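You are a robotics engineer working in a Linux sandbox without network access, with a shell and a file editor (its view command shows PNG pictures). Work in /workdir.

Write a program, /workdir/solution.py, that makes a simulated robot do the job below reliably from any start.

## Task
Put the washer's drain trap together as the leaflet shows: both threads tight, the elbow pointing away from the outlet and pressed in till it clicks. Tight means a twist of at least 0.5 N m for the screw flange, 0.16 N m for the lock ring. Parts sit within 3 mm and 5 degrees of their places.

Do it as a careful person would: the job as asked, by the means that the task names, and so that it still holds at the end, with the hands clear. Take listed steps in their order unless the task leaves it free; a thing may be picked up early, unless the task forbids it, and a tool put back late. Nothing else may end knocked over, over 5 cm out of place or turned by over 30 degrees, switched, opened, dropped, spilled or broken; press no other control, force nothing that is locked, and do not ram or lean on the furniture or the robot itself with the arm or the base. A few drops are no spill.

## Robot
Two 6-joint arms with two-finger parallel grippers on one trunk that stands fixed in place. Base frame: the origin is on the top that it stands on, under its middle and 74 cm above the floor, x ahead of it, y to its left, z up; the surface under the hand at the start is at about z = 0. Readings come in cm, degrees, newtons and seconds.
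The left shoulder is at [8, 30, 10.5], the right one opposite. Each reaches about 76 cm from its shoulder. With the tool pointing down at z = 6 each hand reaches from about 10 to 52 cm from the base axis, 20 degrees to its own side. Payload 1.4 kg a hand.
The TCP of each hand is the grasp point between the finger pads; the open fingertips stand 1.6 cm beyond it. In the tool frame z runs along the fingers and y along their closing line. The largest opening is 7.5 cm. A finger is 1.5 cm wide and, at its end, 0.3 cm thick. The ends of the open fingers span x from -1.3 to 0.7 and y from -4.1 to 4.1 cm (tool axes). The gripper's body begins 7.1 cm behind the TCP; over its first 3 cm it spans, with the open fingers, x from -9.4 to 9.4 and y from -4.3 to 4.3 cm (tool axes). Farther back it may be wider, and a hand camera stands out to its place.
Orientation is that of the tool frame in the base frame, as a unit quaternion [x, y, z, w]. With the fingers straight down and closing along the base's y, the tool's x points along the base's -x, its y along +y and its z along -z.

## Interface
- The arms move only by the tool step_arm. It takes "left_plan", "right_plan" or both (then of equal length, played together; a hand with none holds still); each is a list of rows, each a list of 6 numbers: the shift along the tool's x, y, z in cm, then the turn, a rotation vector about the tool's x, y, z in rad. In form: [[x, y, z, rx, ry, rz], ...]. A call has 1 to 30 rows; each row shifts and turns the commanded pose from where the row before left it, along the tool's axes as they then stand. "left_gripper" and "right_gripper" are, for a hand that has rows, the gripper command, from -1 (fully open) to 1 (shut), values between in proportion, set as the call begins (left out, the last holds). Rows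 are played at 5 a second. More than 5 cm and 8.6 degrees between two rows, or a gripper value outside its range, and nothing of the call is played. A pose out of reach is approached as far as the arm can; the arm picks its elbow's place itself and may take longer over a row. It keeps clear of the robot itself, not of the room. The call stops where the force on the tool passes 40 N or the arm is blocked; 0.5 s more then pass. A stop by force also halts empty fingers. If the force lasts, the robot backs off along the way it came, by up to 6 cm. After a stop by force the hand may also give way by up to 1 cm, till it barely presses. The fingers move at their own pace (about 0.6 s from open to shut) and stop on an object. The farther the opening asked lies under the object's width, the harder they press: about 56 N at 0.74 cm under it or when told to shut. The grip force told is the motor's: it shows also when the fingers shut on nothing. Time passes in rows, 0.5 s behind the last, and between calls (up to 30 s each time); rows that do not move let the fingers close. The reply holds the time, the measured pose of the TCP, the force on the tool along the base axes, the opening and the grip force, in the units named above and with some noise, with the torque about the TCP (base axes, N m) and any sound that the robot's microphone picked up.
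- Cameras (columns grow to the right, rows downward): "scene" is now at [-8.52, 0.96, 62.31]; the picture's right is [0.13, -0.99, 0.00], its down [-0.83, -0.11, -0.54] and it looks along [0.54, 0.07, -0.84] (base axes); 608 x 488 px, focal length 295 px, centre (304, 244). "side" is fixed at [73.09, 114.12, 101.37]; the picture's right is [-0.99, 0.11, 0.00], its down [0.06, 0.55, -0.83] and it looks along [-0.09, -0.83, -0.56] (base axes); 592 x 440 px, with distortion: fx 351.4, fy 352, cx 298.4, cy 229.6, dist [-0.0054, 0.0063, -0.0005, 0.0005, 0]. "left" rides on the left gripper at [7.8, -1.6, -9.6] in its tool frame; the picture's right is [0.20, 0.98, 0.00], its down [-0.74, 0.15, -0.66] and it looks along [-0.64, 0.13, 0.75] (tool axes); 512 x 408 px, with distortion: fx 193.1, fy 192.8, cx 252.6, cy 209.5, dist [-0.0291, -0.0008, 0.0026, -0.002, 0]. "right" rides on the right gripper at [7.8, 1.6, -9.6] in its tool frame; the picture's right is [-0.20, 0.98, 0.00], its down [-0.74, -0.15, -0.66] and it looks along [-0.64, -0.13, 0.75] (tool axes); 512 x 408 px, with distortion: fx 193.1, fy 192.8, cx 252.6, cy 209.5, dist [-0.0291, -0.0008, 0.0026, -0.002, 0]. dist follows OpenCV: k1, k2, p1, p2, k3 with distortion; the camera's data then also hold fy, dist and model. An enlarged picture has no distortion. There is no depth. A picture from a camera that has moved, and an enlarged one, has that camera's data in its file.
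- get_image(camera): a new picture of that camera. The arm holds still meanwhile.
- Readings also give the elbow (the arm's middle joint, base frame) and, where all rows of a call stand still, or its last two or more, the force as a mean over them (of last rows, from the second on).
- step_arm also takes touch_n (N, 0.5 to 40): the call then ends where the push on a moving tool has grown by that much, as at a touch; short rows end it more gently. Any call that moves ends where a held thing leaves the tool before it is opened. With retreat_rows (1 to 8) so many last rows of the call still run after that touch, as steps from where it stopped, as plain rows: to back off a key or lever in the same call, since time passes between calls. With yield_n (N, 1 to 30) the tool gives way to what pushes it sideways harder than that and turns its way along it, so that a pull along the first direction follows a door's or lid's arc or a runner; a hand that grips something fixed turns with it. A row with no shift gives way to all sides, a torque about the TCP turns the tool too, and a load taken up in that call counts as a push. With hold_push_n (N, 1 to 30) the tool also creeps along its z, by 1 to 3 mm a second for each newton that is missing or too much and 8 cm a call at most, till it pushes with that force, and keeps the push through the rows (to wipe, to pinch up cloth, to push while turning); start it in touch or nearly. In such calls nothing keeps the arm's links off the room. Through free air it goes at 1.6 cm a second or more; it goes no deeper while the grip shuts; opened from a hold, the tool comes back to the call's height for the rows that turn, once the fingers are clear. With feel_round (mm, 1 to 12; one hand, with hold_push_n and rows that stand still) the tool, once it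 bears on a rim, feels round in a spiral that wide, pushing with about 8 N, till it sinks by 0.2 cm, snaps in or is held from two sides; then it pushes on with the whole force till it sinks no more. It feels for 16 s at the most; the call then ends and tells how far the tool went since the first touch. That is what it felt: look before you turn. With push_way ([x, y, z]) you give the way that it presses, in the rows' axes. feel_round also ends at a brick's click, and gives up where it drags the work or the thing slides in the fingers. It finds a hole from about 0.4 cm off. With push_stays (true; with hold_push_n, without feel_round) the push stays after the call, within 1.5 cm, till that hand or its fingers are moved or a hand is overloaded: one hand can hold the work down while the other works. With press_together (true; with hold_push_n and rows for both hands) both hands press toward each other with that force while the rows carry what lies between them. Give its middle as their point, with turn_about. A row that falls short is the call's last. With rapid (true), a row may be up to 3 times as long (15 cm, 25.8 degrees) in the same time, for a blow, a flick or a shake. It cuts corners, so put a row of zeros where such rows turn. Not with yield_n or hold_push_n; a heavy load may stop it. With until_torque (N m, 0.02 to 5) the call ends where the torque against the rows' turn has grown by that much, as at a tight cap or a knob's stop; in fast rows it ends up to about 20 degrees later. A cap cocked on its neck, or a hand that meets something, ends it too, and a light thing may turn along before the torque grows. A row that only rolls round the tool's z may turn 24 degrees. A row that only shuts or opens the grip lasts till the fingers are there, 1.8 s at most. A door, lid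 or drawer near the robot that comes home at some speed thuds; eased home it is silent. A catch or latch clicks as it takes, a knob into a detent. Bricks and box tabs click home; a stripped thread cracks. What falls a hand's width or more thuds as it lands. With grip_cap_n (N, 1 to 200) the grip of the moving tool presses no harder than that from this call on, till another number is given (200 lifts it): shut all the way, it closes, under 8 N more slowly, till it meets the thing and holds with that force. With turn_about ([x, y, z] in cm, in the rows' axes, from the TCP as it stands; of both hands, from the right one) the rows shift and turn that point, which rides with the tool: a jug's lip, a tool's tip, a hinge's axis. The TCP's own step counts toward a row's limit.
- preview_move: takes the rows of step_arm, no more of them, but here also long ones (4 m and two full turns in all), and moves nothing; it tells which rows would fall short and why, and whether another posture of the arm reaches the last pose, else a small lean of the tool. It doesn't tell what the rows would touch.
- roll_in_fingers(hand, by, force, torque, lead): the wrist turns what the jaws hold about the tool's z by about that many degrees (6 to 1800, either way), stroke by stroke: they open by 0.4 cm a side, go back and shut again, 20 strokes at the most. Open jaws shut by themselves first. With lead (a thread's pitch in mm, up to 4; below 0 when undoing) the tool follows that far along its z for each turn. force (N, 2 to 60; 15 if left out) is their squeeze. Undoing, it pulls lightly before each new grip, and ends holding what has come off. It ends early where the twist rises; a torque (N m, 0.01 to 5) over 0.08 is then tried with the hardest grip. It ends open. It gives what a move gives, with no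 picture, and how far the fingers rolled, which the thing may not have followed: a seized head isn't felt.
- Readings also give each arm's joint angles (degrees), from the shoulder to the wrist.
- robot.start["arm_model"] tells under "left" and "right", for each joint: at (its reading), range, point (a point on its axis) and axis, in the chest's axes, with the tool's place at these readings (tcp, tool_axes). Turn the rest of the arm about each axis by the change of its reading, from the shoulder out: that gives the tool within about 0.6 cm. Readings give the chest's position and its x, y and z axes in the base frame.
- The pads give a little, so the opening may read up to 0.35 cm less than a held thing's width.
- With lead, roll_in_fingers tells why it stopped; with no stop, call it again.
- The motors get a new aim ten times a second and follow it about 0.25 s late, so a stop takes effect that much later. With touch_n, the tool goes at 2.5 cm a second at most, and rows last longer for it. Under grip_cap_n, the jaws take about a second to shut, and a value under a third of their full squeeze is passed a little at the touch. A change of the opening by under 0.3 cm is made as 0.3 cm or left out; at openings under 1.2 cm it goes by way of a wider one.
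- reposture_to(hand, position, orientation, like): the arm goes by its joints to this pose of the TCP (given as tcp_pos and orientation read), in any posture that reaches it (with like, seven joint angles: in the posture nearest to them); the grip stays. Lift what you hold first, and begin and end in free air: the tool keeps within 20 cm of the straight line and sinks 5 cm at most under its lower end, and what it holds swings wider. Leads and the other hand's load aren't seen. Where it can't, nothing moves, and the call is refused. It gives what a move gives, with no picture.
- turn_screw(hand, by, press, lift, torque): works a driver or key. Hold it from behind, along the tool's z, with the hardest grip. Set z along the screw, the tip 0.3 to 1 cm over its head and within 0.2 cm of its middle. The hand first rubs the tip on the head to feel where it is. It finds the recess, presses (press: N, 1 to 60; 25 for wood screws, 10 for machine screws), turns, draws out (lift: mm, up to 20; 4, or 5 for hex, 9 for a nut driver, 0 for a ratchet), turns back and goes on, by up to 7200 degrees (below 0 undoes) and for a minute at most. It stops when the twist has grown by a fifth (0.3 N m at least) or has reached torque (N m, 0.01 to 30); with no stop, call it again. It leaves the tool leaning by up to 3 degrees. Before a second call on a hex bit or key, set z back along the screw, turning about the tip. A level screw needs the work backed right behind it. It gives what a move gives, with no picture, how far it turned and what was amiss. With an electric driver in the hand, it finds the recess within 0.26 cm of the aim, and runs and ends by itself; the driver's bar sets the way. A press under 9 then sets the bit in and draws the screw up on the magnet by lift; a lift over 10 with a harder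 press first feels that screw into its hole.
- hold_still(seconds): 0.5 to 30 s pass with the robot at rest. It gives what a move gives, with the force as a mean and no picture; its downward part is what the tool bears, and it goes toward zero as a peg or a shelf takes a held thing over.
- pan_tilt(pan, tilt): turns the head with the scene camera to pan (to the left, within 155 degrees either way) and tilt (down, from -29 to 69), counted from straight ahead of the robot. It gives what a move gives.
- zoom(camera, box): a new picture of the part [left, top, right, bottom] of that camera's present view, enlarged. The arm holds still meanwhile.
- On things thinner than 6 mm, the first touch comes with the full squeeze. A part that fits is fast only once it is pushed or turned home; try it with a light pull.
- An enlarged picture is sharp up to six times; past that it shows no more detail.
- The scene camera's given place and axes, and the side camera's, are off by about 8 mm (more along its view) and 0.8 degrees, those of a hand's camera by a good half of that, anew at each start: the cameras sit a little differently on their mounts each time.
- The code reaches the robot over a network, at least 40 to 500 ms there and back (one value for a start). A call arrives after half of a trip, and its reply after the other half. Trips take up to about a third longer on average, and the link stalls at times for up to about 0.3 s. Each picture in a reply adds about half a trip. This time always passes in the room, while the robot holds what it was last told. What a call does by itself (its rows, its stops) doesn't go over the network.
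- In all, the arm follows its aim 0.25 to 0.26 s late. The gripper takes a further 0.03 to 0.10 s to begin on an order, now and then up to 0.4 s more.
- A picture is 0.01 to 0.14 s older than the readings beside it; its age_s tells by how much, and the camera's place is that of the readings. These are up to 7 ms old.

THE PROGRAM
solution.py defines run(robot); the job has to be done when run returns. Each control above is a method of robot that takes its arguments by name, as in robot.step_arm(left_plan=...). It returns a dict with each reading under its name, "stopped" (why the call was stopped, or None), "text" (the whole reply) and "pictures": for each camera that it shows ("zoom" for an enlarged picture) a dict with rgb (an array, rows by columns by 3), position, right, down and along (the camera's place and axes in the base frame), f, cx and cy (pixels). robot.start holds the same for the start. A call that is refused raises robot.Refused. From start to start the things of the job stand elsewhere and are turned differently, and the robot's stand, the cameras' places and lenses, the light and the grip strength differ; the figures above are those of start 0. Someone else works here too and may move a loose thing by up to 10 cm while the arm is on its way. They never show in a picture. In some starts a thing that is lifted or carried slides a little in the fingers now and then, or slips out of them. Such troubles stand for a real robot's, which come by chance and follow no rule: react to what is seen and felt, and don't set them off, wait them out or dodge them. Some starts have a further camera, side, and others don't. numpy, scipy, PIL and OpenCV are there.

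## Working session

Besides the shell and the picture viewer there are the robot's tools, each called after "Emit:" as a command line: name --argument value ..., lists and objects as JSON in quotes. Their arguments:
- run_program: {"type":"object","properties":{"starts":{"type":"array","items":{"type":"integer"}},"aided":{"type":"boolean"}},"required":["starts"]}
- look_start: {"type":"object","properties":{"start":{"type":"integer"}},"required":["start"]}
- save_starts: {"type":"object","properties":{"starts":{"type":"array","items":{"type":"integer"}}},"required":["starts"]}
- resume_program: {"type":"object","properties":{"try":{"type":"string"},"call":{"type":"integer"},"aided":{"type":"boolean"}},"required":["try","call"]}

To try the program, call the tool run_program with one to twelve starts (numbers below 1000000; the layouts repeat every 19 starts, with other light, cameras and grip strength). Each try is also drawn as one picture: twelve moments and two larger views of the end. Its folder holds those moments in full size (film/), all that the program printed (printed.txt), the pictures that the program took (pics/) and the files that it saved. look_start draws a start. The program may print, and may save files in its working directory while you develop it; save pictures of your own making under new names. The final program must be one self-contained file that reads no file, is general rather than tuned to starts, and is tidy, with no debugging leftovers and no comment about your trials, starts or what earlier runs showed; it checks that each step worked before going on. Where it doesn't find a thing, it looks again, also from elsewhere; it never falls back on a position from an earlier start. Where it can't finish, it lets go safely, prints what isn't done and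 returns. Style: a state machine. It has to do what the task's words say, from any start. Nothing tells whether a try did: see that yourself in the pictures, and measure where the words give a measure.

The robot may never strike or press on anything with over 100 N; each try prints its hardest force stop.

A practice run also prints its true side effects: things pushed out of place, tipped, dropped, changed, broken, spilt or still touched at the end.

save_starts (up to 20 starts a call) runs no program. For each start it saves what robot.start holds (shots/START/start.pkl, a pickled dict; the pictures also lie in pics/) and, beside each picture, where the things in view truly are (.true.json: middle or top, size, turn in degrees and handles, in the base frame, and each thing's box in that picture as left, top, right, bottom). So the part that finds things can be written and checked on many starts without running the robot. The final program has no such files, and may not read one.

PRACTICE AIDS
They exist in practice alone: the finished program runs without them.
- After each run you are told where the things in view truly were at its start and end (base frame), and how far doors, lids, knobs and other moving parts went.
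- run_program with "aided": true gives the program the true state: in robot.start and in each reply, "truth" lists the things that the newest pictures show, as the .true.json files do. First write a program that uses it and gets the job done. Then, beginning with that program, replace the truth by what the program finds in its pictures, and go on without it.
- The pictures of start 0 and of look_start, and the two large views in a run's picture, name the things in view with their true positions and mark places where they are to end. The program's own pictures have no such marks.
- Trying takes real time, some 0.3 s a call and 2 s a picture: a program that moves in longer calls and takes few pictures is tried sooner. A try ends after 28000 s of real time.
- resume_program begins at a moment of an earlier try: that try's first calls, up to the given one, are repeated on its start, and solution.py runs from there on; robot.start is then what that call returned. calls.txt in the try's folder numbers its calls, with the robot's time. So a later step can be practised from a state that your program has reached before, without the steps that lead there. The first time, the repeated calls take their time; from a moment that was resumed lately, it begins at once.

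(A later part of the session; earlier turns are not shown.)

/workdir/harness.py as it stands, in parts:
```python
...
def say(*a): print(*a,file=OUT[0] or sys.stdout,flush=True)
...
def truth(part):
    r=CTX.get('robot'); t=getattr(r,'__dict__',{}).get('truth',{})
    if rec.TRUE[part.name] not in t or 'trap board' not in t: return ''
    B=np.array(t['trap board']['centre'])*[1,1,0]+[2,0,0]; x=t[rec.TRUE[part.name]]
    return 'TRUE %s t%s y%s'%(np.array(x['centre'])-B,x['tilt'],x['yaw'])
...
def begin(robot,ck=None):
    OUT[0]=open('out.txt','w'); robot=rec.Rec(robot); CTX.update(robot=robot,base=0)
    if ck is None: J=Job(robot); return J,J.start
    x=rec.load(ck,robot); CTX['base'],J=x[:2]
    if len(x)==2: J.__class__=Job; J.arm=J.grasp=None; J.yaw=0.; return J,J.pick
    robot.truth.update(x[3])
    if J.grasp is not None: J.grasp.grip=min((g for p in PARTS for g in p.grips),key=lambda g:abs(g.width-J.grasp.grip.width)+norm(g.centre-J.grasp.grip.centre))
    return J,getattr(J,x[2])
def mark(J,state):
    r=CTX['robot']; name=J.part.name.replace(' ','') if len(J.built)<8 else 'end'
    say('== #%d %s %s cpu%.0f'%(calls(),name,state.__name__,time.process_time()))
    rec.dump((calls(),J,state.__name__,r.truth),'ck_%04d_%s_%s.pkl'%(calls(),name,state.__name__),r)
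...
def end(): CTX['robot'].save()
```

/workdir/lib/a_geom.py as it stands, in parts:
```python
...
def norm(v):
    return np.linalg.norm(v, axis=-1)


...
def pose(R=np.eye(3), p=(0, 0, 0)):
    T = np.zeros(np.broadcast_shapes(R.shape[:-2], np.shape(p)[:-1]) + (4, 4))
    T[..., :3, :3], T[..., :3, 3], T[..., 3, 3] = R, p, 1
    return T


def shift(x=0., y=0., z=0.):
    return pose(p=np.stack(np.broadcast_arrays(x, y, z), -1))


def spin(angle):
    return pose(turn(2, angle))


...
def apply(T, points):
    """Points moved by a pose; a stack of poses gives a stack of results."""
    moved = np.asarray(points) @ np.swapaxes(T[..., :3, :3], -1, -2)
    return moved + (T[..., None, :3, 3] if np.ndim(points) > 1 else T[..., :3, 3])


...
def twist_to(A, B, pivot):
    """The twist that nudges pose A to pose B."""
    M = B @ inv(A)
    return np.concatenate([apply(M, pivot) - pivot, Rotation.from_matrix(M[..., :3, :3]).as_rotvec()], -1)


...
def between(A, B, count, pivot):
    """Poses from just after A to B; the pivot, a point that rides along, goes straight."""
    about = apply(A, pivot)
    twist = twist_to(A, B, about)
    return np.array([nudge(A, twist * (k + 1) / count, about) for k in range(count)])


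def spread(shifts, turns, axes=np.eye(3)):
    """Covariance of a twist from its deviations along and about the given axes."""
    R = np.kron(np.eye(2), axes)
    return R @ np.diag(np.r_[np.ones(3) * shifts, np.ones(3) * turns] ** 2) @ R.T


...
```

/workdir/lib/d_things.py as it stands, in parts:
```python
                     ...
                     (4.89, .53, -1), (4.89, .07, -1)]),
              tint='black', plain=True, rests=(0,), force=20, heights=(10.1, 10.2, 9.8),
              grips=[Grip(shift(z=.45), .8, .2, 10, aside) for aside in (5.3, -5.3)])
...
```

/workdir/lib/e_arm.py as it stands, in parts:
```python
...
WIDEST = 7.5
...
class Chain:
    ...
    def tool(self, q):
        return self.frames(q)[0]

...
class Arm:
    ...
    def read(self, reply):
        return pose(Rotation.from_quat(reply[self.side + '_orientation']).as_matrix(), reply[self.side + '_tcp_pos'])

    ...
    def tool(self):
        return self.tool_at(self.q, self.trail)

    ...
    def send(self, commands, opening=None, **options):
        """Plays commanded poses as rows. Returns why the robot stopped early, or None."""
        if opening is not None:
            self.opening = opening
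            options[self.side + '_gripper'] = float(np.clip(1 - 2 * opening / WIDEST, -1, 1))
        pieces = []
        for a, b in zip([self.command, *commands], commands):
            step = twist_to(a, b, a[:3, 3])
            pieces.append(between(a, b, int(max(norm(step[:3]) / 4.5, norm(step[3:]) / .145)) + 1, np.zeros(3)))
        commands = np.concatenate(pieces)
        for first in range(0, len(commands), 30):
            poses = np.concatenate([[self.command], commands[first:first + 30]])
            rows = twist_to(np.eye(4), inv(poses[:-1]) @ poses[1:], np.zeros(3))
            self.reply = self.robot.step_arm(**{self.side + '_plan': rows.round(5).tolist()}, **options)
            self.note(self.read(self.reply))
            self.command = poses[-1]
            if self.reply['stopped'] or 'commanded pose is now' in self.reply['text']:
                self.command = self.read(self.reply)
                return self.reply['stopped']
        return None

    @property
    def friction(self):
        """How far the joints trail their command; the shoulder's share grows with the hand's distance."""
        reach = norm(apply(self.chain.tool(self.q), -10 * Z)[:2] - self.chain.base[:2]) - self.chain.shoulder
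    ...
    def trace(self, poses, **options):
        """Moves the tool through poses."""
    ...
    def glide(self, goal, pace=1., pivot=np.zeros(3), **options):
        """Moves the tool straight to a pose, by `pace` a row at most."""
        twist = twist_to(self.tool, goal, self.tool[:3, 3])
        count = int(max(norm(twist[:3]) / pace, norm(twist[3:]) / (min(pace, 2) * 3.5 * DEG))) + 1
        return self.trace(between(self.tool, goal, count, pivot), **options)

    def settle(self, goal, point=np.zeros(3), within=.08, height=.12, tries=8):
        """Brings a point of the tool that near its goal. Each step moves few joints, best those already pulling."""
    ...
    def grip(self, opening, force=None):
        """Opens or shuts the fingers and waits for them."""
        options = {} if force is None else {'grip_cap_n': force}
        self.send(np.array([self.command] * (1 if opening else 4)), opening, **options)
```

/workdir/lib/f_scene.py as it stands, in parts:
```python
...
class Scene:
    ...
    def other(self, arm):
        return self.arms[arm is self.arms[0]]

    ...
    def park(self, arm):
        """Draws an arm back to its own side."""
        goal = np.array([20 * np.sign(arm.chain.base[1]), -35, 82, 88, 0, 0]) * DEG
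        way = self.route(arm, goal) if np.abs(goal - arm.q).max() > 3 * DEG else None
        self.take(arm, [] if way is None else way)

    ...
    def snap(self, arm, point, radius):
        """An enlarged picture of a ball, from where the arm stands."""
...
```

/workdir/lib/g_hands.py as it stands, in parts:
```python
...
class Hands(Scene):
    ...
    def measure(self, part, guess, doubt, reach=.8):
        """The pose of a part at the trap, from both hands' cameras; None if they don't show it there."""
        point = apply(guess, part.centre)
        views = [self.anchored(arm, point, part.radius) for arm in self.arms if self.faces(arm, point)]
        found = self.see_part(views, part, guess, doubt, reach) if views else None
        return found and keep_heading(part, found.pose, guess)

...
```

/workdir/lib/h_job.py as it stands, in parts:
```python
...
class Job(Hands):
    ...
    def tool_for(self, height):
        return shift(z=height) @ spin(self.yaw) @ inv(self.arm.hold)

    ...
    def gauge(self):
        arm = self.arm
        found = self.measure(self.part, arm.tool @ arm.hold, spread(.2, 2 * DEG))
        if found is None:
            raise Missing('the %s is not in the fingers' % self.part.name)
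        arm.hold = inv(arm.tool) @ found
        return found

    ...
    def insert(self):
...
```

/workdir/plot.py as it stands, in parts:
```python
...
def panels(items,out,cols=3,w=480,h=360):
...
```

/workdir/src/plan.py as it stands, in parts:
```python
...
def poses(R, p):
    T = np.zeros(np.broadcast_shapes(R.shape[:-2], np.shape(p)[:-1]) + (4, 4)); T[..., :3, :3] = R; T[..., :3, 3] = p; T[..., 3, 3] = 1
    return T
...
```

```bash
cd /workdir; python - <<'E'
p='lib/e_arm.py'; s=open(p).read()
old=s[s.index("            self.command = poses[-1]\n"):s.index("        return None\n\n    @property\n    def friction")]
new='''            self.command = poses[-1]
            if self.reply['stopped'] or 'commanded pose is now' in self.reply['text']:
                self.command = self.read(self.reply)
                if "on the row's line" in self.reply['text']:
                    line = np.concatenate([between(a, b, 8, np.zeros(3)) for a, b in zip(poses, poses[1:])])
                    off = twist_to(line, self.command, self.command[:3, 3]) * [1, 1, 1, 20, 20, 20]
                    self.command = line[norm(off).argmin()]
                return self.reply['stopped']
'''
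s=s.replace(old,new); open(p,'w').write(s)
p='lib/d_things.py'; s=open(p).read()
s=s.replace("heights=(10.1, 10.2, 9.8)","heights=(10.1, 10.2, 9.7)")
open(p,'w').write(s)
E
cat > solution.py <<'E'
import sys; sys.path.insert(0,'/workdir')
from harness import *
def run(robot):
    J,s=begin(robot,'/workdir/runs/020_start0/ck_0279_flange_insert.pkl')
    try:
        arm=J.arm; part=J.part
        arm.glide(J.tool_for(9.2),.3,touching=True)
        T=J.gauge(); z=T[2,3]
        arm.glide(J.tool_for(z+.1),.3)
        arm.grip(WIDEST); arm.load=None; J.poses[part]=shift(z=z)
        J.park(J.other(arm))
        ideal=lambda a: shift(z=z+.15)@spin(J.yaw+a*DEG)@J.grasp.tool
        now=0
        for k in range(9):
            arm.trace(np.array([ideal(a) for a in np.linspace(now,48,14)[1:]]))
            T=J.measure(part,shift(z=z),spread(.15,1.5*DEG)); z=T[2,3]
            mark(J,J.insert)
            arm.settle(ideal(48),J.grasp.grip.centre,.15,.25,3)
            arm.grip(0,40)
            start=arm.tool
            st=arm.trace(np.array([shift(z=-.002*a)@spin(-a*DEG)@start for a in np.linspace(0,92,24)[1:]]),until_torque=.6,touching=True)
            say('turned',twist_to(start,arm.tool,np.zeros(3))[3:]/DEG,st)
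            if st:
                arm.send(np.array([arm.command]*3))
                for a in range(8):
                    arm.send(np.array([spin(-2*DEG)@arm.command]*3)); say('turned',twist_to(start,arm.tool,np.zeros(3))[3:]/DEG)
                    J.measure(part,shift(z=z),spread(.15,1.5*DEG))
                break
            arm.grip(WIDEST); now=-44
    except Exception: say(traceback.format_exc())
    end()
E
```

```text
(no output)
```

Emit:
resume_program --try "020_start0" --call 279 --aided true

```text
start 0: the program ran to its end; ended at 480 s after 87 calls; force stops 0; side effects: dt lid is still touched; picture: runs/023_start0/film.png
truly, at the start (base frame, cm): water seal cup middle [44.9, -10.6, 3.7], turned 0.0 degrees; flange gasket middle [40.0, 28.0, 2.4], turned -90.0 degrees; odour pipe middle [40.5, -20.3, 5.6], turned -37.0 degrees; lint basket middle [25.0, 19.5, 3.6], turned -90.0 degrees; rubber bush middle [13.9, 19.7, 1.1], turned -38.0 degrees; screw flange middle [28.5, -15.8, 3.3], turned -90.0 degrees; lock ring middle [21.9, 32.3, 2.6], turned -96.0 degrees; hose elbow middle [16.3, 5.0, 1.7], turned 36.0 degrees; yellow t-shirt middle [35.0, -48.1, 0.2], its own corners (two of the hem, then the upper outer ends) [[51.7, -25.0, 0.2], [18.4, -25.0, 0.2], [9.8, -59.6, 0.3], [60.2, -59.6, 0.3]], the middle of its top edge [35.0, -68.4, 0.2], 100% lying open; trap pot middle [36.5, 7.6, 5.5], turned -90.0 degrees; trap board middle [34.5, 7.0, 1.5], turned -90.0 degrees; trap leaflet middle [62.7, 10.8, 13.3], turned -94.0 degrees
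truly, at the end (base frame, cm): water seal cup middle [36.5, 4.1, 9.2], turned 8.0 degrees; flange gasket middle [36.4, 2.4, 12.5], turned -43.0 degrees; odour pipe middle [40.5, -20.3, 5.6], turned -37.0 degrees; lint basket middle [25.0, 19.5, 3.6], turned -90.0 degrees; rubber bush middle [13.9, 19.7, 1.1], turned -38.0 degrees; screw flange middle [36.5, 1.7, 13.8], turned -71.0 degrees; lock ring middle [21.9, 32.3, 2.6], turned -96.0 degrees; hose elbow middle [16.3, 5.0, 1.7], turned 36.0 degrees; trap pot middle [36.5, 5.2, 8.8], turned -90.0 degrees; trap board middle [34.5, 7.0, 1.5], turned -90.0 degrees; trap leaflet middle [62.7, 10.8, 13.3], turned -94.0 degrees
```

```bash
cd /workdir; grep -v 'fit station' runs/023_start0/out.txt | cut -c1-330
```

```text
  #280 r n5  tool(-0.16 -0.29 13.34 t156.9@50 y50) w5.52 g33 F[4.  7.  4.7] M[-0.44 -0.09  0.06] 
  #282 fit flange v2 s0.38 e33 sh0.97 (0.04 -0.00 9.59 t0.1@-83 y20) c[ 0.04 -0.01 11.99] from(0.06 -0.08 9.57 t0.3@-179 y20) TRUE [ 0.   0.  11.9] t0 y-71.0
  #283 r n1  tool(-0.15 -0.22 13.42 t156.7@51 y51) w5.52 g33 F[-4.3 -5.4 -4.6] M[-0.02  0.04  0.1 ] 
  #284 r n1 open7.5  tool(-0.16 -0.31 13.40 t156.8@50 y49) w7.50 g0 F[-1.6 -2.4 -1.4] M[ 0.07 -0.02  0.05] 
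  #285 l n12  tool(-11.83 29.52 28.94 t136.1@19 y22) w0.06 g0 F[-0.4 -0.3 -4.2] M[ 0.02 -0.07 -0.08] 
  #286 r n13  tool(0.25 -0.69 13.65 t158.0@97 y96) w7.50 g0 F[-8.  -7.1 -4. ] M[-0.01 -0.07 -0.06] 
  #287 fit flange v1 s0.37 e19 sh0.96 (0.03 -0.07 9.41 t1.6@-58 y-0) c[ 0.06 -0.13 11.81] from(0.00 0.00 9.59 t0.0@0 y0) TRUE [ 0.   0.  11.9] t0 y-71.0
== #287 flange insert cpu1
  #288 r n1  tool(0.15 -0.60 13.57 t157.8@99 y100) w7.50 g0 F[-0.1  1.2  0.1] M[-0.03  0.   -0.03] 
  #289 r n4 open0.0 {'grip_cap_n': 40} tool(0.13 -0.65 13.51 t157.9@100 y101) w5.54 g34 F[-3.5 -2.1  0.5] M[ 0.03 -0.22 -0.04] 
  #290 r n23 {'until_torque': 0.6} tool(-0.64 -0.26 13.49 t157.8@9 y10) w5.54 g33 F[-5. -7. -4.] M[-0.28  0.11  0.16] 
turned [ -0.12  -0.41 -89.62] None
  #291 r n1 open7.5  tool(-0.69 -0.21 13.53 t157.7@8 y10) w7.50 g0 F[-4.6 -7.6 -4.7] M[0.09 0.   0.07] 
  #292 r n13  tool(0.39 -0.57 13.47 t157.9@95 y94) w7.50 g0 F[-6.  -6.2 -4.4] M[ 0.01 -0.05 -0.03] 
  #293 fit flange v1 s0.39 e23 sh0.96 (0.02 -0.05 9.31 t1.7@-56 y-0) c[ 0.06 -0.11 11.71] from(0.00 0.00 9.41 t0.0@0 y0) TRUE [ 0.   0.  11.8] t0 y-161.0
== #293 flange insert cpu2
  #294 r n1  tool(0.13 -0.78 13.39 t158.1@99 y99) w7.50 g0 F[-4.8 -4.8 -2. ] M[ 0.   -0.06  0.01] 
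  #295 r n1  tool(0.02 -0.90 13.47 t158.2@99 y100) w7.50 g0 F[-2.1 -2.6 -1.3] M[-0.01  0.01 -0.04] 
  #296 r n1  tool(0.12 -0.76 13.53 t158.1@98 y99) w7.50 g0 F[ 0.2 -0.5  1.3] M[-0.05  0.02 -0.02] 
  #297 r n4 open0.0 {'grip_cap_n': 40} tool(0.10 -0.73 13.51 t158.0@99 y99) w5.43 g32 F[3.7 2.3 6.3] M[-0.11  0.23  0.02] 
  #298 r n23 {'until_torque': 0.6} tool(-0.68 -0.28 13.47 t157.4@9 y8) w5.43 g32 F[-4.1 -7.4 -3.3] M[-0.28  0.07  0.14] 
turned [  0.29  -0.67 -89.27] None
  #299 r n1 open7.5  tool(-0.71 -0.16 13.48 t157.2@7 y9) w7.50 g0 F[-3.4 -5.  -2.7] M[0.06 0.   0.07] 
  #300 r n13  tool(0.12 -0.78 13.40 t158.1@96 y96) w7.50 g0 F[-7.2 -6.4 -4. ] M[ 0.04 -0.08 -0.05] 
  #301 fit flange v1 s0.38 e21 sh0.96 (0.05 -0.14 9.43 t1.2@-63 y-0) c[ 0.07 -0.19 11.82] from(0.00 0.00 9.31 t0.0@0 y0) TRUE [ 0.   0.  11.8] t0 y109.0
== #301 flange insert cpu2
  #302 r n1  tool(0.06 -0.73 13.28 t158.0@98 y99) w7.50 g0 F[-7.7 -7.1 -4.3] M[-0.02 -0.05 -0.02] 
  #303 r n1  tool(0.07 -0.56 13.35 t157.6@99 y99) w7.50 g0 F[-7.6 -6.2 -4.4] M[ 0.01 -0.09 -0.02] 
  #304 r n4 open0.0 {'grip_cap_n': 40} tool(0.05 -0.45 13.40 t157.3@99 y99) w5.52 g38 F[-0.4  0.1  0.9] M[ 0.   -0.25 -0.01] 
  #305 r n23 {'until_torque': 0.6} tool(-0.45 -0.25 13.32 t157.2@8 y8) w5.52 g37 F[-4.3 -7.  -4.5] M[-0.3   0.16  0.15] 
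turned [ -0.2   -0.46 -89.74] None
  #306 r n1 open7.5  tool(-0.53 -0.21 13.31 t157.3@7 y8) w7.50 g0 F[-4.1 -6.8 -4.1] M[0.06 0.   0.08] 
  #307 r n13  tool(0.24 -0.76 13.62 t158.1@95 y94) w7.50 g0 F[-7.3 -6.6 -3.5] M[-0.06 -0.06 -0.06] 
  #308 fit flange v1 s0.38 e21 sh0.96 (0.03 -0.14 9.39 t1.3@-64 y-0) c[ 0.06 -0.19 11.79] from(0.00 0.00 9.43 t0.0@0 y0) TRUE [ 0.   0.  11.7] t0 y18.0
== #308 flange insert cpu3
  #309 r n1  tool(-0.00 -0.82 13.37 t158.1@99 y100) w7.50 g0 F[-6.6 -6.8 -3.9] M[-0.06 -0.04  0.  ] 
  #310 r n1  tool(0.14 -0.47 13.29 t157.5@99 y100) w7.50 g0 F[-8.  -6.1 -4.1] M[-0.01 -0.03  0.02] 
  #311 r n4 open0.0 {'grip_cap_n': 40} tool(0.12 -0.38 13.36 t157.3@100 y101) w5.46 g37 F[-1.3 -2.7  0. ] M[-0.05 -0.04  0.01] 
  #312 r n23 {'until_torque': 0.6} tool(-0.45 -0.22 13.30 t156.6@9 y10) w5.46 g37 F[-3.9 -7.6 -5.1] M[-0.12 -0.11  0.14] 
turned [  0.42  -0.66 -90.14] None
  #313 r n1 open7.5  tool(-0.44 -0.09 13.32 t156.6@9 y11) w7.45 g0 F[-2.1 -3.9 -2.1] M[ 0.04 -0.02  0.05] 
  #314 r n13  tool(0.03 -0.81 13.55 t158.0@97 y97) w7.45 g0 F[-6.6 -6.8 -4.4] M[ 0.   -0.12 -0.04] 
  #315 fit flange v1 s0.37 e19 sh0.95 (0.03 -0.15 9.34 t1.3@-65 y-0) c[ 0.06 -0.2  11.74] from(0.00 0.00 9.39 t0.0@0 y0) TRUE [ 0.   0.  11.7] t0 y-73.0
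== #315 flange insert cpu3
  #316 r n1  tool(0.19 -0.63 13.22 t158.0@98 y98) w7.45 g0 F[-6.7 -6.5 -4.5] M[-0.02 -0.07 -0.03] 
  #317 r n4 open0.0 {'grip_cap_n': 40} tool(0.12 -0.60 13.34 t157.9@99 y99) w5.52 g34 F[-3.9 -3.7  0.8] M[ 0.02 -0.23 -0.02] 
  #318 r n23 {'until_torque': 0.6} tool(-0.64 -0.25 13.26 t157.8@8 y7) w5.52 g33 F[-4.  -6.6 -3.3] M[-0.28  0.13  0.18] 
turned [ -0.23  -0.5  -89.65] None
  #319 r n1 open7.5  tool(-0.72 -0.24 13.33 t157.8@7 y7) w7.50 g0 F[-3.9 -7.3 -4.4] M[ 0.07 -0.01  0.06] 
  #320 r n13  tool(0.18 -0.78 13.59 t158.0@95 y94) w7.50 g0 F[-6.3 -7.3 -3.4] M[-0.05 -0.08 -0.02] 
  #321 fit flange v1 s0.36 e19 sh0.96 (0.03 -0.14 9.28 t1.4@-62 y-0) c[ 0.05 -0.2  11.68] from(0.00 0.00 9.34 t0.0@0 y0) TRUE [ 0.   0.  11.6] t0 y-164.0
== #321 flange insert cpu4
  #322 r n1  tool(-0.07 -0.82 13.36 t158.1@99 y100) w7.50 g0 F[-7.2 -6.9 -3.6] M[-0.07 -0.05 -0.01] 
  #323 r n1  tool(0.32 -0.35 13.41 t157.5@98 y97) w7.50 g0 F[-6.7 -5.7 -3.6] M[-0.01 -0.09 -0.01] 
  #324 r n1  tool(0.09 -0.52 12.88 t158.0@100 y103) w7.50 g0 F[1.1 2.4 1. ] M[-0.04 -0.07 -0.02] 
  #325 r n4 open0.0 {'grip_cap_n': 40} tool(0.09 -0.55 12.84 t158.1@100 y103) w5.49 g37 F[-5.9 -5.   0. ] M[ 0.17 -0.29 -0.07] 
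  #326 r n23 {'until_torque': 0.6} tool(-0.58 -0.26 12.78 t157.7@9 y10) w5.49 g37 F[-4.7 -6.9 -0.8] M[-0.24  0.1   0.18] 
turned [ -0.07  -0.75 -89.77] None
  #327 r n1 open7.5  tool(-0.71 -0.28 12.97 t157.7@8 y10) w7.50 g0 F[-4.6 -8.  -3.5] M[0.03 0.01 0.06] 
  #328 r n13  tool(0.15 -0.73 13.51 t158.0@96 y95) w7.50 g0 F[-7.7 -5.6 -3.9] M[ 0.03 -0.07 -0.06] 
  #329 fit flange v1 s0.37 e19 sh0.96 (0.02 -0.15 9.23 t1.4@-62 y-0) c[ 0.05 -0.2  11.63] from(0.00 0.00 9.28 t0.0@0 y0) TRUE [ 0.   0.  11.6] t0 y105.0
== #329 flange insert cpu4
  #330 r n1  tool(-0.08 -0.83 13.49 t158.0@99 y100) w7.50 g0 F[-6.3 -4.9 -2.4] M[-0.06 -0.02  0.01] 
  #331 r n1  tool(-0.01 -0.77 13.40 t158.0@99 y100) w7.50 g0 F[-2.2 -2.9 -0.7] M[-0.1  -0.01 -0.03] 
  #332 r n1  tool(0.13 -0.51 13.44 t157.4@98 y97) w7.50 g0 F[-0.7 -0.3  2.4] M[-0.1  -0.05 -0.01] 
  #333 r n4 open0.0 {'grip_cap_n': 40} tool(0.04 -0.51 13.00 t157.5@99 y100) w5.49 g37 F[-2.1 -3.   2.1] M[ 0.   -0.3  -0.02] 
  #334 r n23 {'until_torque': 0.6} tool(-0.48 -0.24 12.89 t157.6@8 y8) w5.49 g37 F[-5.3 -6.8 -5.3] M[-0.25  0.15  0.13] 
turned [ -0.38  -0.37 -90.23] None
  #335 r n1 open7.5  tool(-0.53 -0.13 12.91 t157.5@7 y9) w7.50 g0 F[-2.1 -2.9 -1.6] M[ 0.1  -0.02  0.05] 
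  #336 r n13  tool(0.20 -0.74 13.64 t158.0@96 y95) w7.50 g0 F[-0.9 -0.2 -1.3] M[-0.02 -0.04 -0.07] 
  #337 fit flange v1 s0.36 e18 sh0.93 (-0.06 -0.10 9.00 t1.8@-70 y0) c[-0.03 -0.17 11.4 ] from(0.00 0.00 9.23 t0.0@0 y0) TRUE [ 0.   0.  11.5] t0 y13.0
== #337 flange insert cpu4
  #338 r n1  tool(0.10 -0.65 13.53 t157.6@98 y97) w7.50 g0 F[-4.6 -3.7 -2.6] M[ 0.   -0.11 -0.03] 
  #339 r n1  tool(0.05 -0.67 13.19 t157.9@99 y100) w7.50 g0 F[-4.2 -3.9 -0.9] M[-0.03 -0.07  0.02] 
  #340 r n4 open0.0 {'grip_cap_n': 40} tool(0.17 -0.62 12.95 t157.9@100 y101) w5.52 g34 F[-3.6 -2.8  0.5] M[ 0.09 -0.43 -0.12] 
  #341 r n23 {'until_torque': 0.6} tool(-0.69 -0.33 12.91 t157.9@11 y10) w5.52 g34 F[-3.7 -9.1 -4.8] M[ 0.1  -0.01  0.69] 
turned [ -0.48  -0.84 -86.29] None
  #342 r n1 open7.5  tool(-0.80 -0.35 12.93 t158.0@8 y9) w7.50 g0 F[-2.2 -2.9 -1.3] M[ 0.05 -0.01  0.08] 
  #343 r n13  tool(0.14 -0.90 13.34 t157.9@95 y95) w7.50 g0 F[-5.8 -5.4 -3.6] M[-0.06 -0.02 -0.04] 
  #344 fit flange v1 s0.37 e20 sh0.92 (-0.06 -0.09 8.88 t1.8@-62 y0) c[-0.03 -0.16 11.27] from(0.00 0.00 9.00 t0.0@0 y0) TRUE [ 0.   0.  11.5] t0 y-73.0
== #344 flange insert cpu5
  #345 r n1  tool(0.20 -0.80 13.26 t157.8@97 y96) w7.50 g0 F[0.9 1.1 2.7] M[-0.05  0.02 -0.03] 
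  #346 r n1  tool(0.30 -0.72 13.05 t157.7@97 y95) w7.50 g0 F[-3.3 -2.7  0.1] M[ 0.01  0.01 -0.03] 
  #347 r n1  tool(0.12 -0.50 12.93 t157.7@97 y96) w7.50 g0 F[-2.3 -2.  -0.4] M[-0.03  0.02 -0.03] 
  #348 r n4 open0.0 {'grip_cap_n': 40} tool(0.08 -0.52 12.92 t157.8@97 y96) w5.52 g38 F[3.  2.4 5.5] M[-0.06  0.06 -0.03] 
  #349 r n23 {'until_torque': 0.6} tool(-0.01 -0.50 12.85 t157.2@95 y93) w5.52 g37 F[-6.2 -6.6 -5.2] M[ 0.1   0.15 -0.11] stopped in row 3 (right hand): the torque grew by the amount asked; the commanded pose is now the measured one
turned [ 0.63 -0.29 -1.18] stopped in row 3 (right hand): the torque grew by the amount asked; the commanded pose is now the measured one
  #350 r n3  tool(-0.01 -0.49 12.85 t157.2@95 y93) w5.52 g38 F[-6.7 -7.  -5.7] M[ 0.01  0.18 -0.1 ] 
  #351 r n3  tool(0.02 -0.48 12.80 t155.8@95 y93) w5.52 g37 F[3.4 5.3 2.7] M[-0.18  0.37  0.11] 
turned [ 2.01 -0.29 -0.89]
  #352 fit flange v1 s0.32 e12 sh0.94 (-0.02 0.03 8.91 t0.3@-67 y-0) c[-0.01  0.02 11.31] from(0.00 0.00 8.88 t0.0@0 y0) TRUE [ 0.   0.  11.5] t0 y-74.0
  #353 r n3  tool(0.05 -0.43 12.75 t153.3@95 y92) w5.52 g34 F[7.1 9.3 4.1] M[-0.24  0.42  0.27] 
turned [ 4.51 -0.37 -0.5 ]
  #354 fit flange v1 s0.38 e19 sh0.83 (-0.01 0.04 8.91 t0.7@-87 y0) c[-0.01  0.01 11.31] from(0.00 0.00 8.88 t0.0@0 y0) TRUE [ 0.   0.  11.5] t0 y-74.0
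  #355 r n3  tool(0.02 -0.60 12.82 t151.6@95 y92) w5.52 g34 F[ 5.6 10.9  3.3] M[-0.2   0.47  0.47] 
turned [ 6.29 -0.33 -0.15]
  #356 fit flange v1 s0.37 e18 sh0.89 (-0.01 0.05 8.93 t1.1@-84 y0) c[-0.01  0.01 11.33] from(0.00 0.00 8.88 t0.0@0 y0) TRUE [-0.1 -0.2 11.6] t1 y-74.0
  #357 r n3  tool(-0.08 -0.89 13.01 t149.5@94 y89) w5.52 g34 F[ 6.2 11.6  3.9] M[-0.15  0.57  0.89] 
turned [ 8.44 -0.8   0.06]
  #358 fit flange v1 s0.38 e20 sh0.95 (-0.04 0.04 8.97 t2.2@-88 y-0) c[-0.03 -0.05 11.37] from(0.00 0.00 8.88 t0.0@0 y0) TRUE [-0.1 -0.5 11.8] t3 y-74.0
  #359 r n3  tool(-0.11 -1.73 13.51 t148.2@93 y88) w5.52 g35 F[ 4.4 12.6  4.4] M[-0.08  0.28  0.73] 
turned [ 9.67 -1.08 -0.39]
  #360 fit flange v1 s0.21 e-7 sh0.94 (-0.04 0.02 9.09 t0.4@123 y0) c[-0.04  0.04 11.49] from(0.00 0.00 8.88 t0.0@0 y0) TRUE [-0.1 -1.2 12.3] t7 y-73.0
  #361 r n3  tool(-0.04 -2.93 14.11 t147.3@92 y86) w5.54 g35 F[3.4 9.9 3.3] M[0.06 0.04 0.72] 
turned [10.65 -1.38 -1.6 ]
  #362 fit flange v1 s0.10 e-23 sh0.93 (-0.18 -0.06 8.93 t0.6@-7 y0) c[-0.15 -0.06 11.33] from(0.00 0.00 8.88 t0.0@0 y0) TRUE [-0.1 -2.4 12.9] t13 y-73.0
  #363 r n3  tool(-0.06 -4.09 14.60 t146.9@90 y84) w5.54 g35 F[2.  8.3 4.5] M[ 0.14 -0.12  0.63] 
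turned [10.97 -1.48 -3.61]
  #364 fit flange v1 s0.12 e-18 sh0.78 (-0.13 -0.12 8.72 t0.6@-142 y-0) c[-0.15 -0.14 11.12] from(0.00 0.00 8.88 t0.0@0 y0) TRUE [ 0.  -3.5 13.4] t20 y-73.0
  #365 r n3  tool(0.01 -5.82 14.98 t146.9@88 y83) w5.54 g35 F[2.8 7.2 5.9] M[ 0.16 -0.1   0.57] 
turned [10.98 -1.33 -6.11]
  #366 fit flange v1 s0.03 e-30 sh0.83 (0.10 0.00 8.88 t0.2@-168 y-0) c[ 0.09 -0.   11.28] from(0.00 0.00 8.88 t0.0@0 y0) TRUE [ 0.  -5.3 13.8] t29 y-71.0
```

```bash
cd /workdir
cat > solution.py <<'E'
import sys; sys.path.insert(0,'/workdir')
from harness import *
def run(robot):
    J,s=begin(robot,'/workdir/runs/023_start0/ck_0344_flange_insert.pkl')
    try:
        arm=J.arm; part=J.part; z=9.1
        ideal=lambda a: shift(z=z+.15)@spin(J.yaw+a*DEG)@J.grasp.tool
        arm.settle(ideal(48),J.grasp.grip.centre,.15,.25,3)
        arm.grip(0,200)
        start=arm.tool; c=pose(p=apply(inv(arm.stand),np.zeros(3))); c=pose(p=arm.read(arm.reply)[:3,3]-arm.tool[:3,3])
        for a in range(22):
            arm.send(np.array([c@spin(-1.5*DEG)@inv(c)@arm.command]*3)); say('turned',(a+1)*1.5,twist_to(start,arm.tool,np.zeros(3))[3:]/DEG)
            if a%3==2: J.snap(arm,np.array([0,0,10.]),8); say(truth(part),CTX['robot'].truth['trap pot'])
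    except Exception: say(traceback.format_exc())
    end()
E
```

```text
(no output)
```

Emit:
resume_program --try "023_start0" --call 344 --aided true

```text
start 0: the program ran to its end; ended at 491 s after 33 calls; force stops 0; side effects: dt lid is still touched; picture: runs/024_start0/film.png
truly, at the start (base frame, cm): water seal cup middle [44.9, -10.6, 3.7], turned 0.0 degrees; flange gasket middle [40.0, 28.0, 2.4], turned -90.0 degrees; odour pipe middle [40.5, -20.3, 5.6], turned -37.0 degrees; lint basket middle [25.0, 19.5, 3.6], turned -90.0 degrees; rubber bush middle [13.9, 19.7, 1.1], turned -38.0 degrees; screw flange middle [28.5, -15.8, 3.3], turned -90.0 degrees; lock ring middle [21.9, 32.3, 2.6], turned -96.0 degrees; hose elbow middle [16.3, 5.0, 1.7], turned 36.0 degrees; yellow t-shirt middle [35.0, -48.1, 0.2], its own corners (two of the hem, then the upper outer ends) [[51.7, -25.0, 0.2], [18.4, -25.0, 0.2], [9.8, -59.6, 0.3], [60.2, -59.6, 0.3]], the middle of its top edge [35.0, -68.4, 0.2], 100% lying open; trap pot middle [36.5, 7.6, 5.5], turned -90.0 degrees; trap board middle [34.5, 7.0, 1.5], turned -90.0 degrees; trap leaflet middle [62.7, 10.8, 13.3], turned -94.0 degrees
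truly, at the end (base frame, cm): water seal cup middle [36.4, 7.0, 6.3], turned 9.0 degrees; flange gasket middle [36.4, 7.0, 10.0], turned -47.0 degrees; odour pipe middle [40.5, -20.3, 5.6], turned -37.0 degrees; lint basket middle [25.0, 19.5, 3.6], turned -90.0 degrees; rubber bush middle [13.9, 19.7, 1.1], turned -38.0 degrees; screw flange middle [36.5, 7.0, 11.5], turned -77.0 degrees; lock ring middle [21.9, 32.3, 2.6], turned -96.0 degrees; hose elbow middle [16.3, 5.0, 1.7], turned 36.0 degrees; trap pot middle [36.5, 7.6, 5.5], turned -91.0 degrees; trap board middle [34.5, 7.0, 1.5], turned -90.0 degrees; trap leaflet middle [62.7, 10.8, 13.3], turned -94.0 degrees
```

```bash
cd /workdir; grep -v 'fit station' runs/024_start0/out.txt | cut -c1-200
```

```text
  #345 r n1  tool(0.06 -0.95 13.26 t158.0@98 y97) w7.50 g0 F[-4.7 -4.  -1.7] M[-0.07  0.05 -0.02] 
  #346 r n1  tool(0.26 -0.72 13.23 t157.6@97 y95) w7.50 g0 F[ 0.2 -0.6  1.9] M[-0.03  0.08 -0.03] 
  #347 r n1  tool(0.02 -0.49 13.03 t157.6@97 y96) w7.50 g0 F[ 0.9 -0.5  1.7] M[-0.04  0.04 -0.01] 
  #348 r n4 open0.0 {'grip_cap_n': 200} tool(0.00 -0.48 12.96 t157.6@97 y96) w5.49 g56 F[-3.7 -4.   1.1] M[ 0.07 -0.14 -0.02] 
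  #349 r n3  tool(0.02 -0.45 12.96 t157.6@98 y96) w5.49 g55 F[5.  3.4 8.1] M[-0.06  0.11  0.21] 
turned 1.5 [ 0.04 -0.15  0.53]
  #350 r n3  tool(0.05 -0.43 12.95 t157.6@98 y96) w5.49 g56 F[5.5 3.7 7.7] M[-0.03  0.16  0.51] 
turned 3.0 [ 0.08 -0.29  1.04]
  #351 r n3  tool(0.05 -0.41 12.98 t157.3@97 y95) w5.49 g56 F[8.  4.2 9.7] M[-0.22  0.58  0.85] 
turned 4.5 [ 0.36 -0.48  1.07]
TRUE [ 0.   0.  11.5] t0 y-73.0 {'name': 'trap pot', 'centre': [36.5, 7.6, 5.5], 'size': [16.2, 13.0, 9.2], 'yaw': -91.0, 'tilt': 0, 'foot_top_z': [0.9, 10.1]}
  #353 r n3  tool(0.07 -0.42 12.97 t157.3@97 y94) w5.49 g56 F[7.5 4.3 9.3] M[-0.16  0.58  0.97] 
turned 6.0 [ 0.39 -0.54  0.56]
  #354 r n3  tool(0.05 -0.39 12.97 t156.9@96 y92) w5.49 g56 F[7.3 4.1 9.7] M[-0.17  0.59  1.11] 
turned 7.5 [ 0.84 -0.73  0.19]
  #355 r n3  tool(0.11 -0.42 12.96 t157.0@95 y91) w5.49 g56 F[5.5 1.5 7.4] M[0.11 0.16 1.18] 
turned 9.0 [ 0.7  -0.88 -0.03]
TRUE [ 0.   0.  11.5] t0 y-75.0 {'name': 'trap pot', 'centre': [36.5, 7.6, 5.5], 'size': [16.2, 13.0, 9.2], 'yaw': -91.0, 'tilt': 0, 'foot_top_z': [0.9, 10.1]}
  #357 r n3  tool(0.11 -0.41 12.95 t157.0@94 y90) w5.49 g56 F[7.7 2.5 9.3] M[-0.03  0.53  1.39] 
turned 10.5 [ 0.78 -1.   -0.77]
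  #358 r n3  tool(0.13 -0.40 12.95 t157.0@93 y89) w5.49 g56 F[7.6 1.  8.5] M[0.05 0.36 1.45] 
turned 12.0 [ 0.71 -1.2  -1.19]
  #359 r n3  tool(0.13 -0.34 12.94 t157.3@91 y87) w5.52 g56 F[6.8 2.6 7.6] M[-0.11  0.4   1.47] 
turned 13.5 [ 0.4  -1.34 -2.62]
TRUE [ 0.   0.  11.5] t0 y-76.0 {'name': 'trap pot', 'centre': [36.5, 7.6, 5.5], 'size': [16.2, 13.0, 9.2], 'yaw': -91.0, 'tilt': 0, 'foot_top_z': [0.9, 10.1]}
  #361 r n3  tool(0.13 -0.29 12.95 t157.2@89 y84) w5.52 g56 F[7.6 2.8 8. ] M[-0.21  0.4   1.43] 
turned 15.0 [ 0.57 -1.51 -4.38]
  #362 r n3  tool(0.13 -0.29 12.95 t156.9@89 y83) w5.52 g56 F[9.2 3.9 9.1] M[-0.38  0.73  1.66] 
turned 16.5 [ 0.78 -1.63 -4.63]
  #363 r n3  tool(0.14 -0.34 12.95 t156.8@88 y82) w5.52 g56 F[7.3 2.2 8.3] M[-0.25  0.48  1.6 ] 
turned 18.0 [ 0.87 -1.67 -5.72]
TRUE [ 0.   0.  11.5] t0 y-77.0 {'name': 'trap pot', 'centre': [36.5, 7.6, 5.5], 'size': [16.2, 13.0, 9.2], 'yaw': -91.0, 'tilt': 0, 'foot_top_z': [0.9, 10.1]}
  #365 r n3  tool(0.15 -0.37 12.95 t156.8@87 y81) w5.52 g56 F[7.5 2.4 8.5] M[-0.31  0.53  1.75] 
turned 19.5 [ 0.9  -1.71 -6.43]
  #366 r n3  tool(0.14 -0.24 12.95 t156.7@83 y79) w5.49 g56 F[7.6 4.2 8.4] M[-0.43  0.73  1.28] 
turned 21.0 [  0.91  -1.2  -11.4 ]
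  #367 r n3  tool(0.09 -0.10 12.98 t156.5@82 y78) w5.46 g54 F[6.  2.  5.2] M[-0.13  0.24  1.04] 
turned 22.5 [  1.09  -0.79 -13.94]
TRUE [ 0.   0.  11.5] t0 y-77.0 {'name': 'trap pot', 'centre': [36.5, 7.6, 5.5], 'size': [16.2, 13.0, 9.2], 'yaw': -91.0, 'tilt': 0, 'foot_top_z': [0.9, 10.1]}
  #369 r n3  tool(0.15 -0.07 12.98 t156.3@79 y77) w5.46 g53 F[5.1 4.2 6.8] M[ 0.01 -0.11  0.77] 
turned 24.0 [  1.37  -0.67 -16.39]
  #370 r n3  tool(0.23 -0.03 12.96 t156.3@78 y75) w5.40 g52 F[6.4 4.  7.9] M[-0.09  0.2   0.81] 
turned 25.5 [  1.3   -0.75 -18.15]
  #371 r n3  tool(0.22 0.01 12.95 t156.3@78 y75) w5.40 g51 F[6.7 4.3 8.5] M[-0.14  0.36  1.17] 
turned 27.0 [  1.31  -0.82 -17.88]
TRUE [ 0.   0.  11.5] t0 y-77.0 {'name': 'trap pot', 'centre': [36.5, 7.6, 5.5], 'size': [16.2, 13.0, 9.2], 'yaw': -91.0, 'tilt': 0, 'foot_top_z': [0.9, 10.1]}
  #373 r n3  tool(0.22 0.03 12.96 t156.0@77 y73) w5.40 g52 F[7.4 4.6 7.7] M[-0.12  0.57  1.32] 
turned 28.5 [  1.61  -1.12 -17.78]
  #374 r n3  tool(0.25 0.02 12.96 t156.0@77 y73) w5.40 g51 F[8.2 3.7 7.9] M[-0.14  0.47  1.55] 
turned 30.0 [  1.54  -1.16 -18.05]
  #375 r n3  tool(0.26 0.07 12.95 t155.9@77 y73) w5.40 g51 F[7.7 3.8 8.2] M[-0.15  0.4   1.76] 
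turned 31.5 [  1.67  -1.28 -17.92]
TRUE [ 0.   0.  11.5] t0 y-77.0 {'name': 'trap pot', 'centre': [36.5, 7.6, 5.5], 'size': [16.2, 13.0, 9.2], 'yaw': -91.0, 'tilt': 0, 'foot_top_z': [0.9, 10.1]}
  #377 r n3  tool(0.25 0.12 12.95 t155.7@76 y71) w5.40 g51 F[8.1 3.5 8.9] M[-0.18  0.57  1.86] 
turned 33.0 [  1.86  -1.53 -18.48]
```

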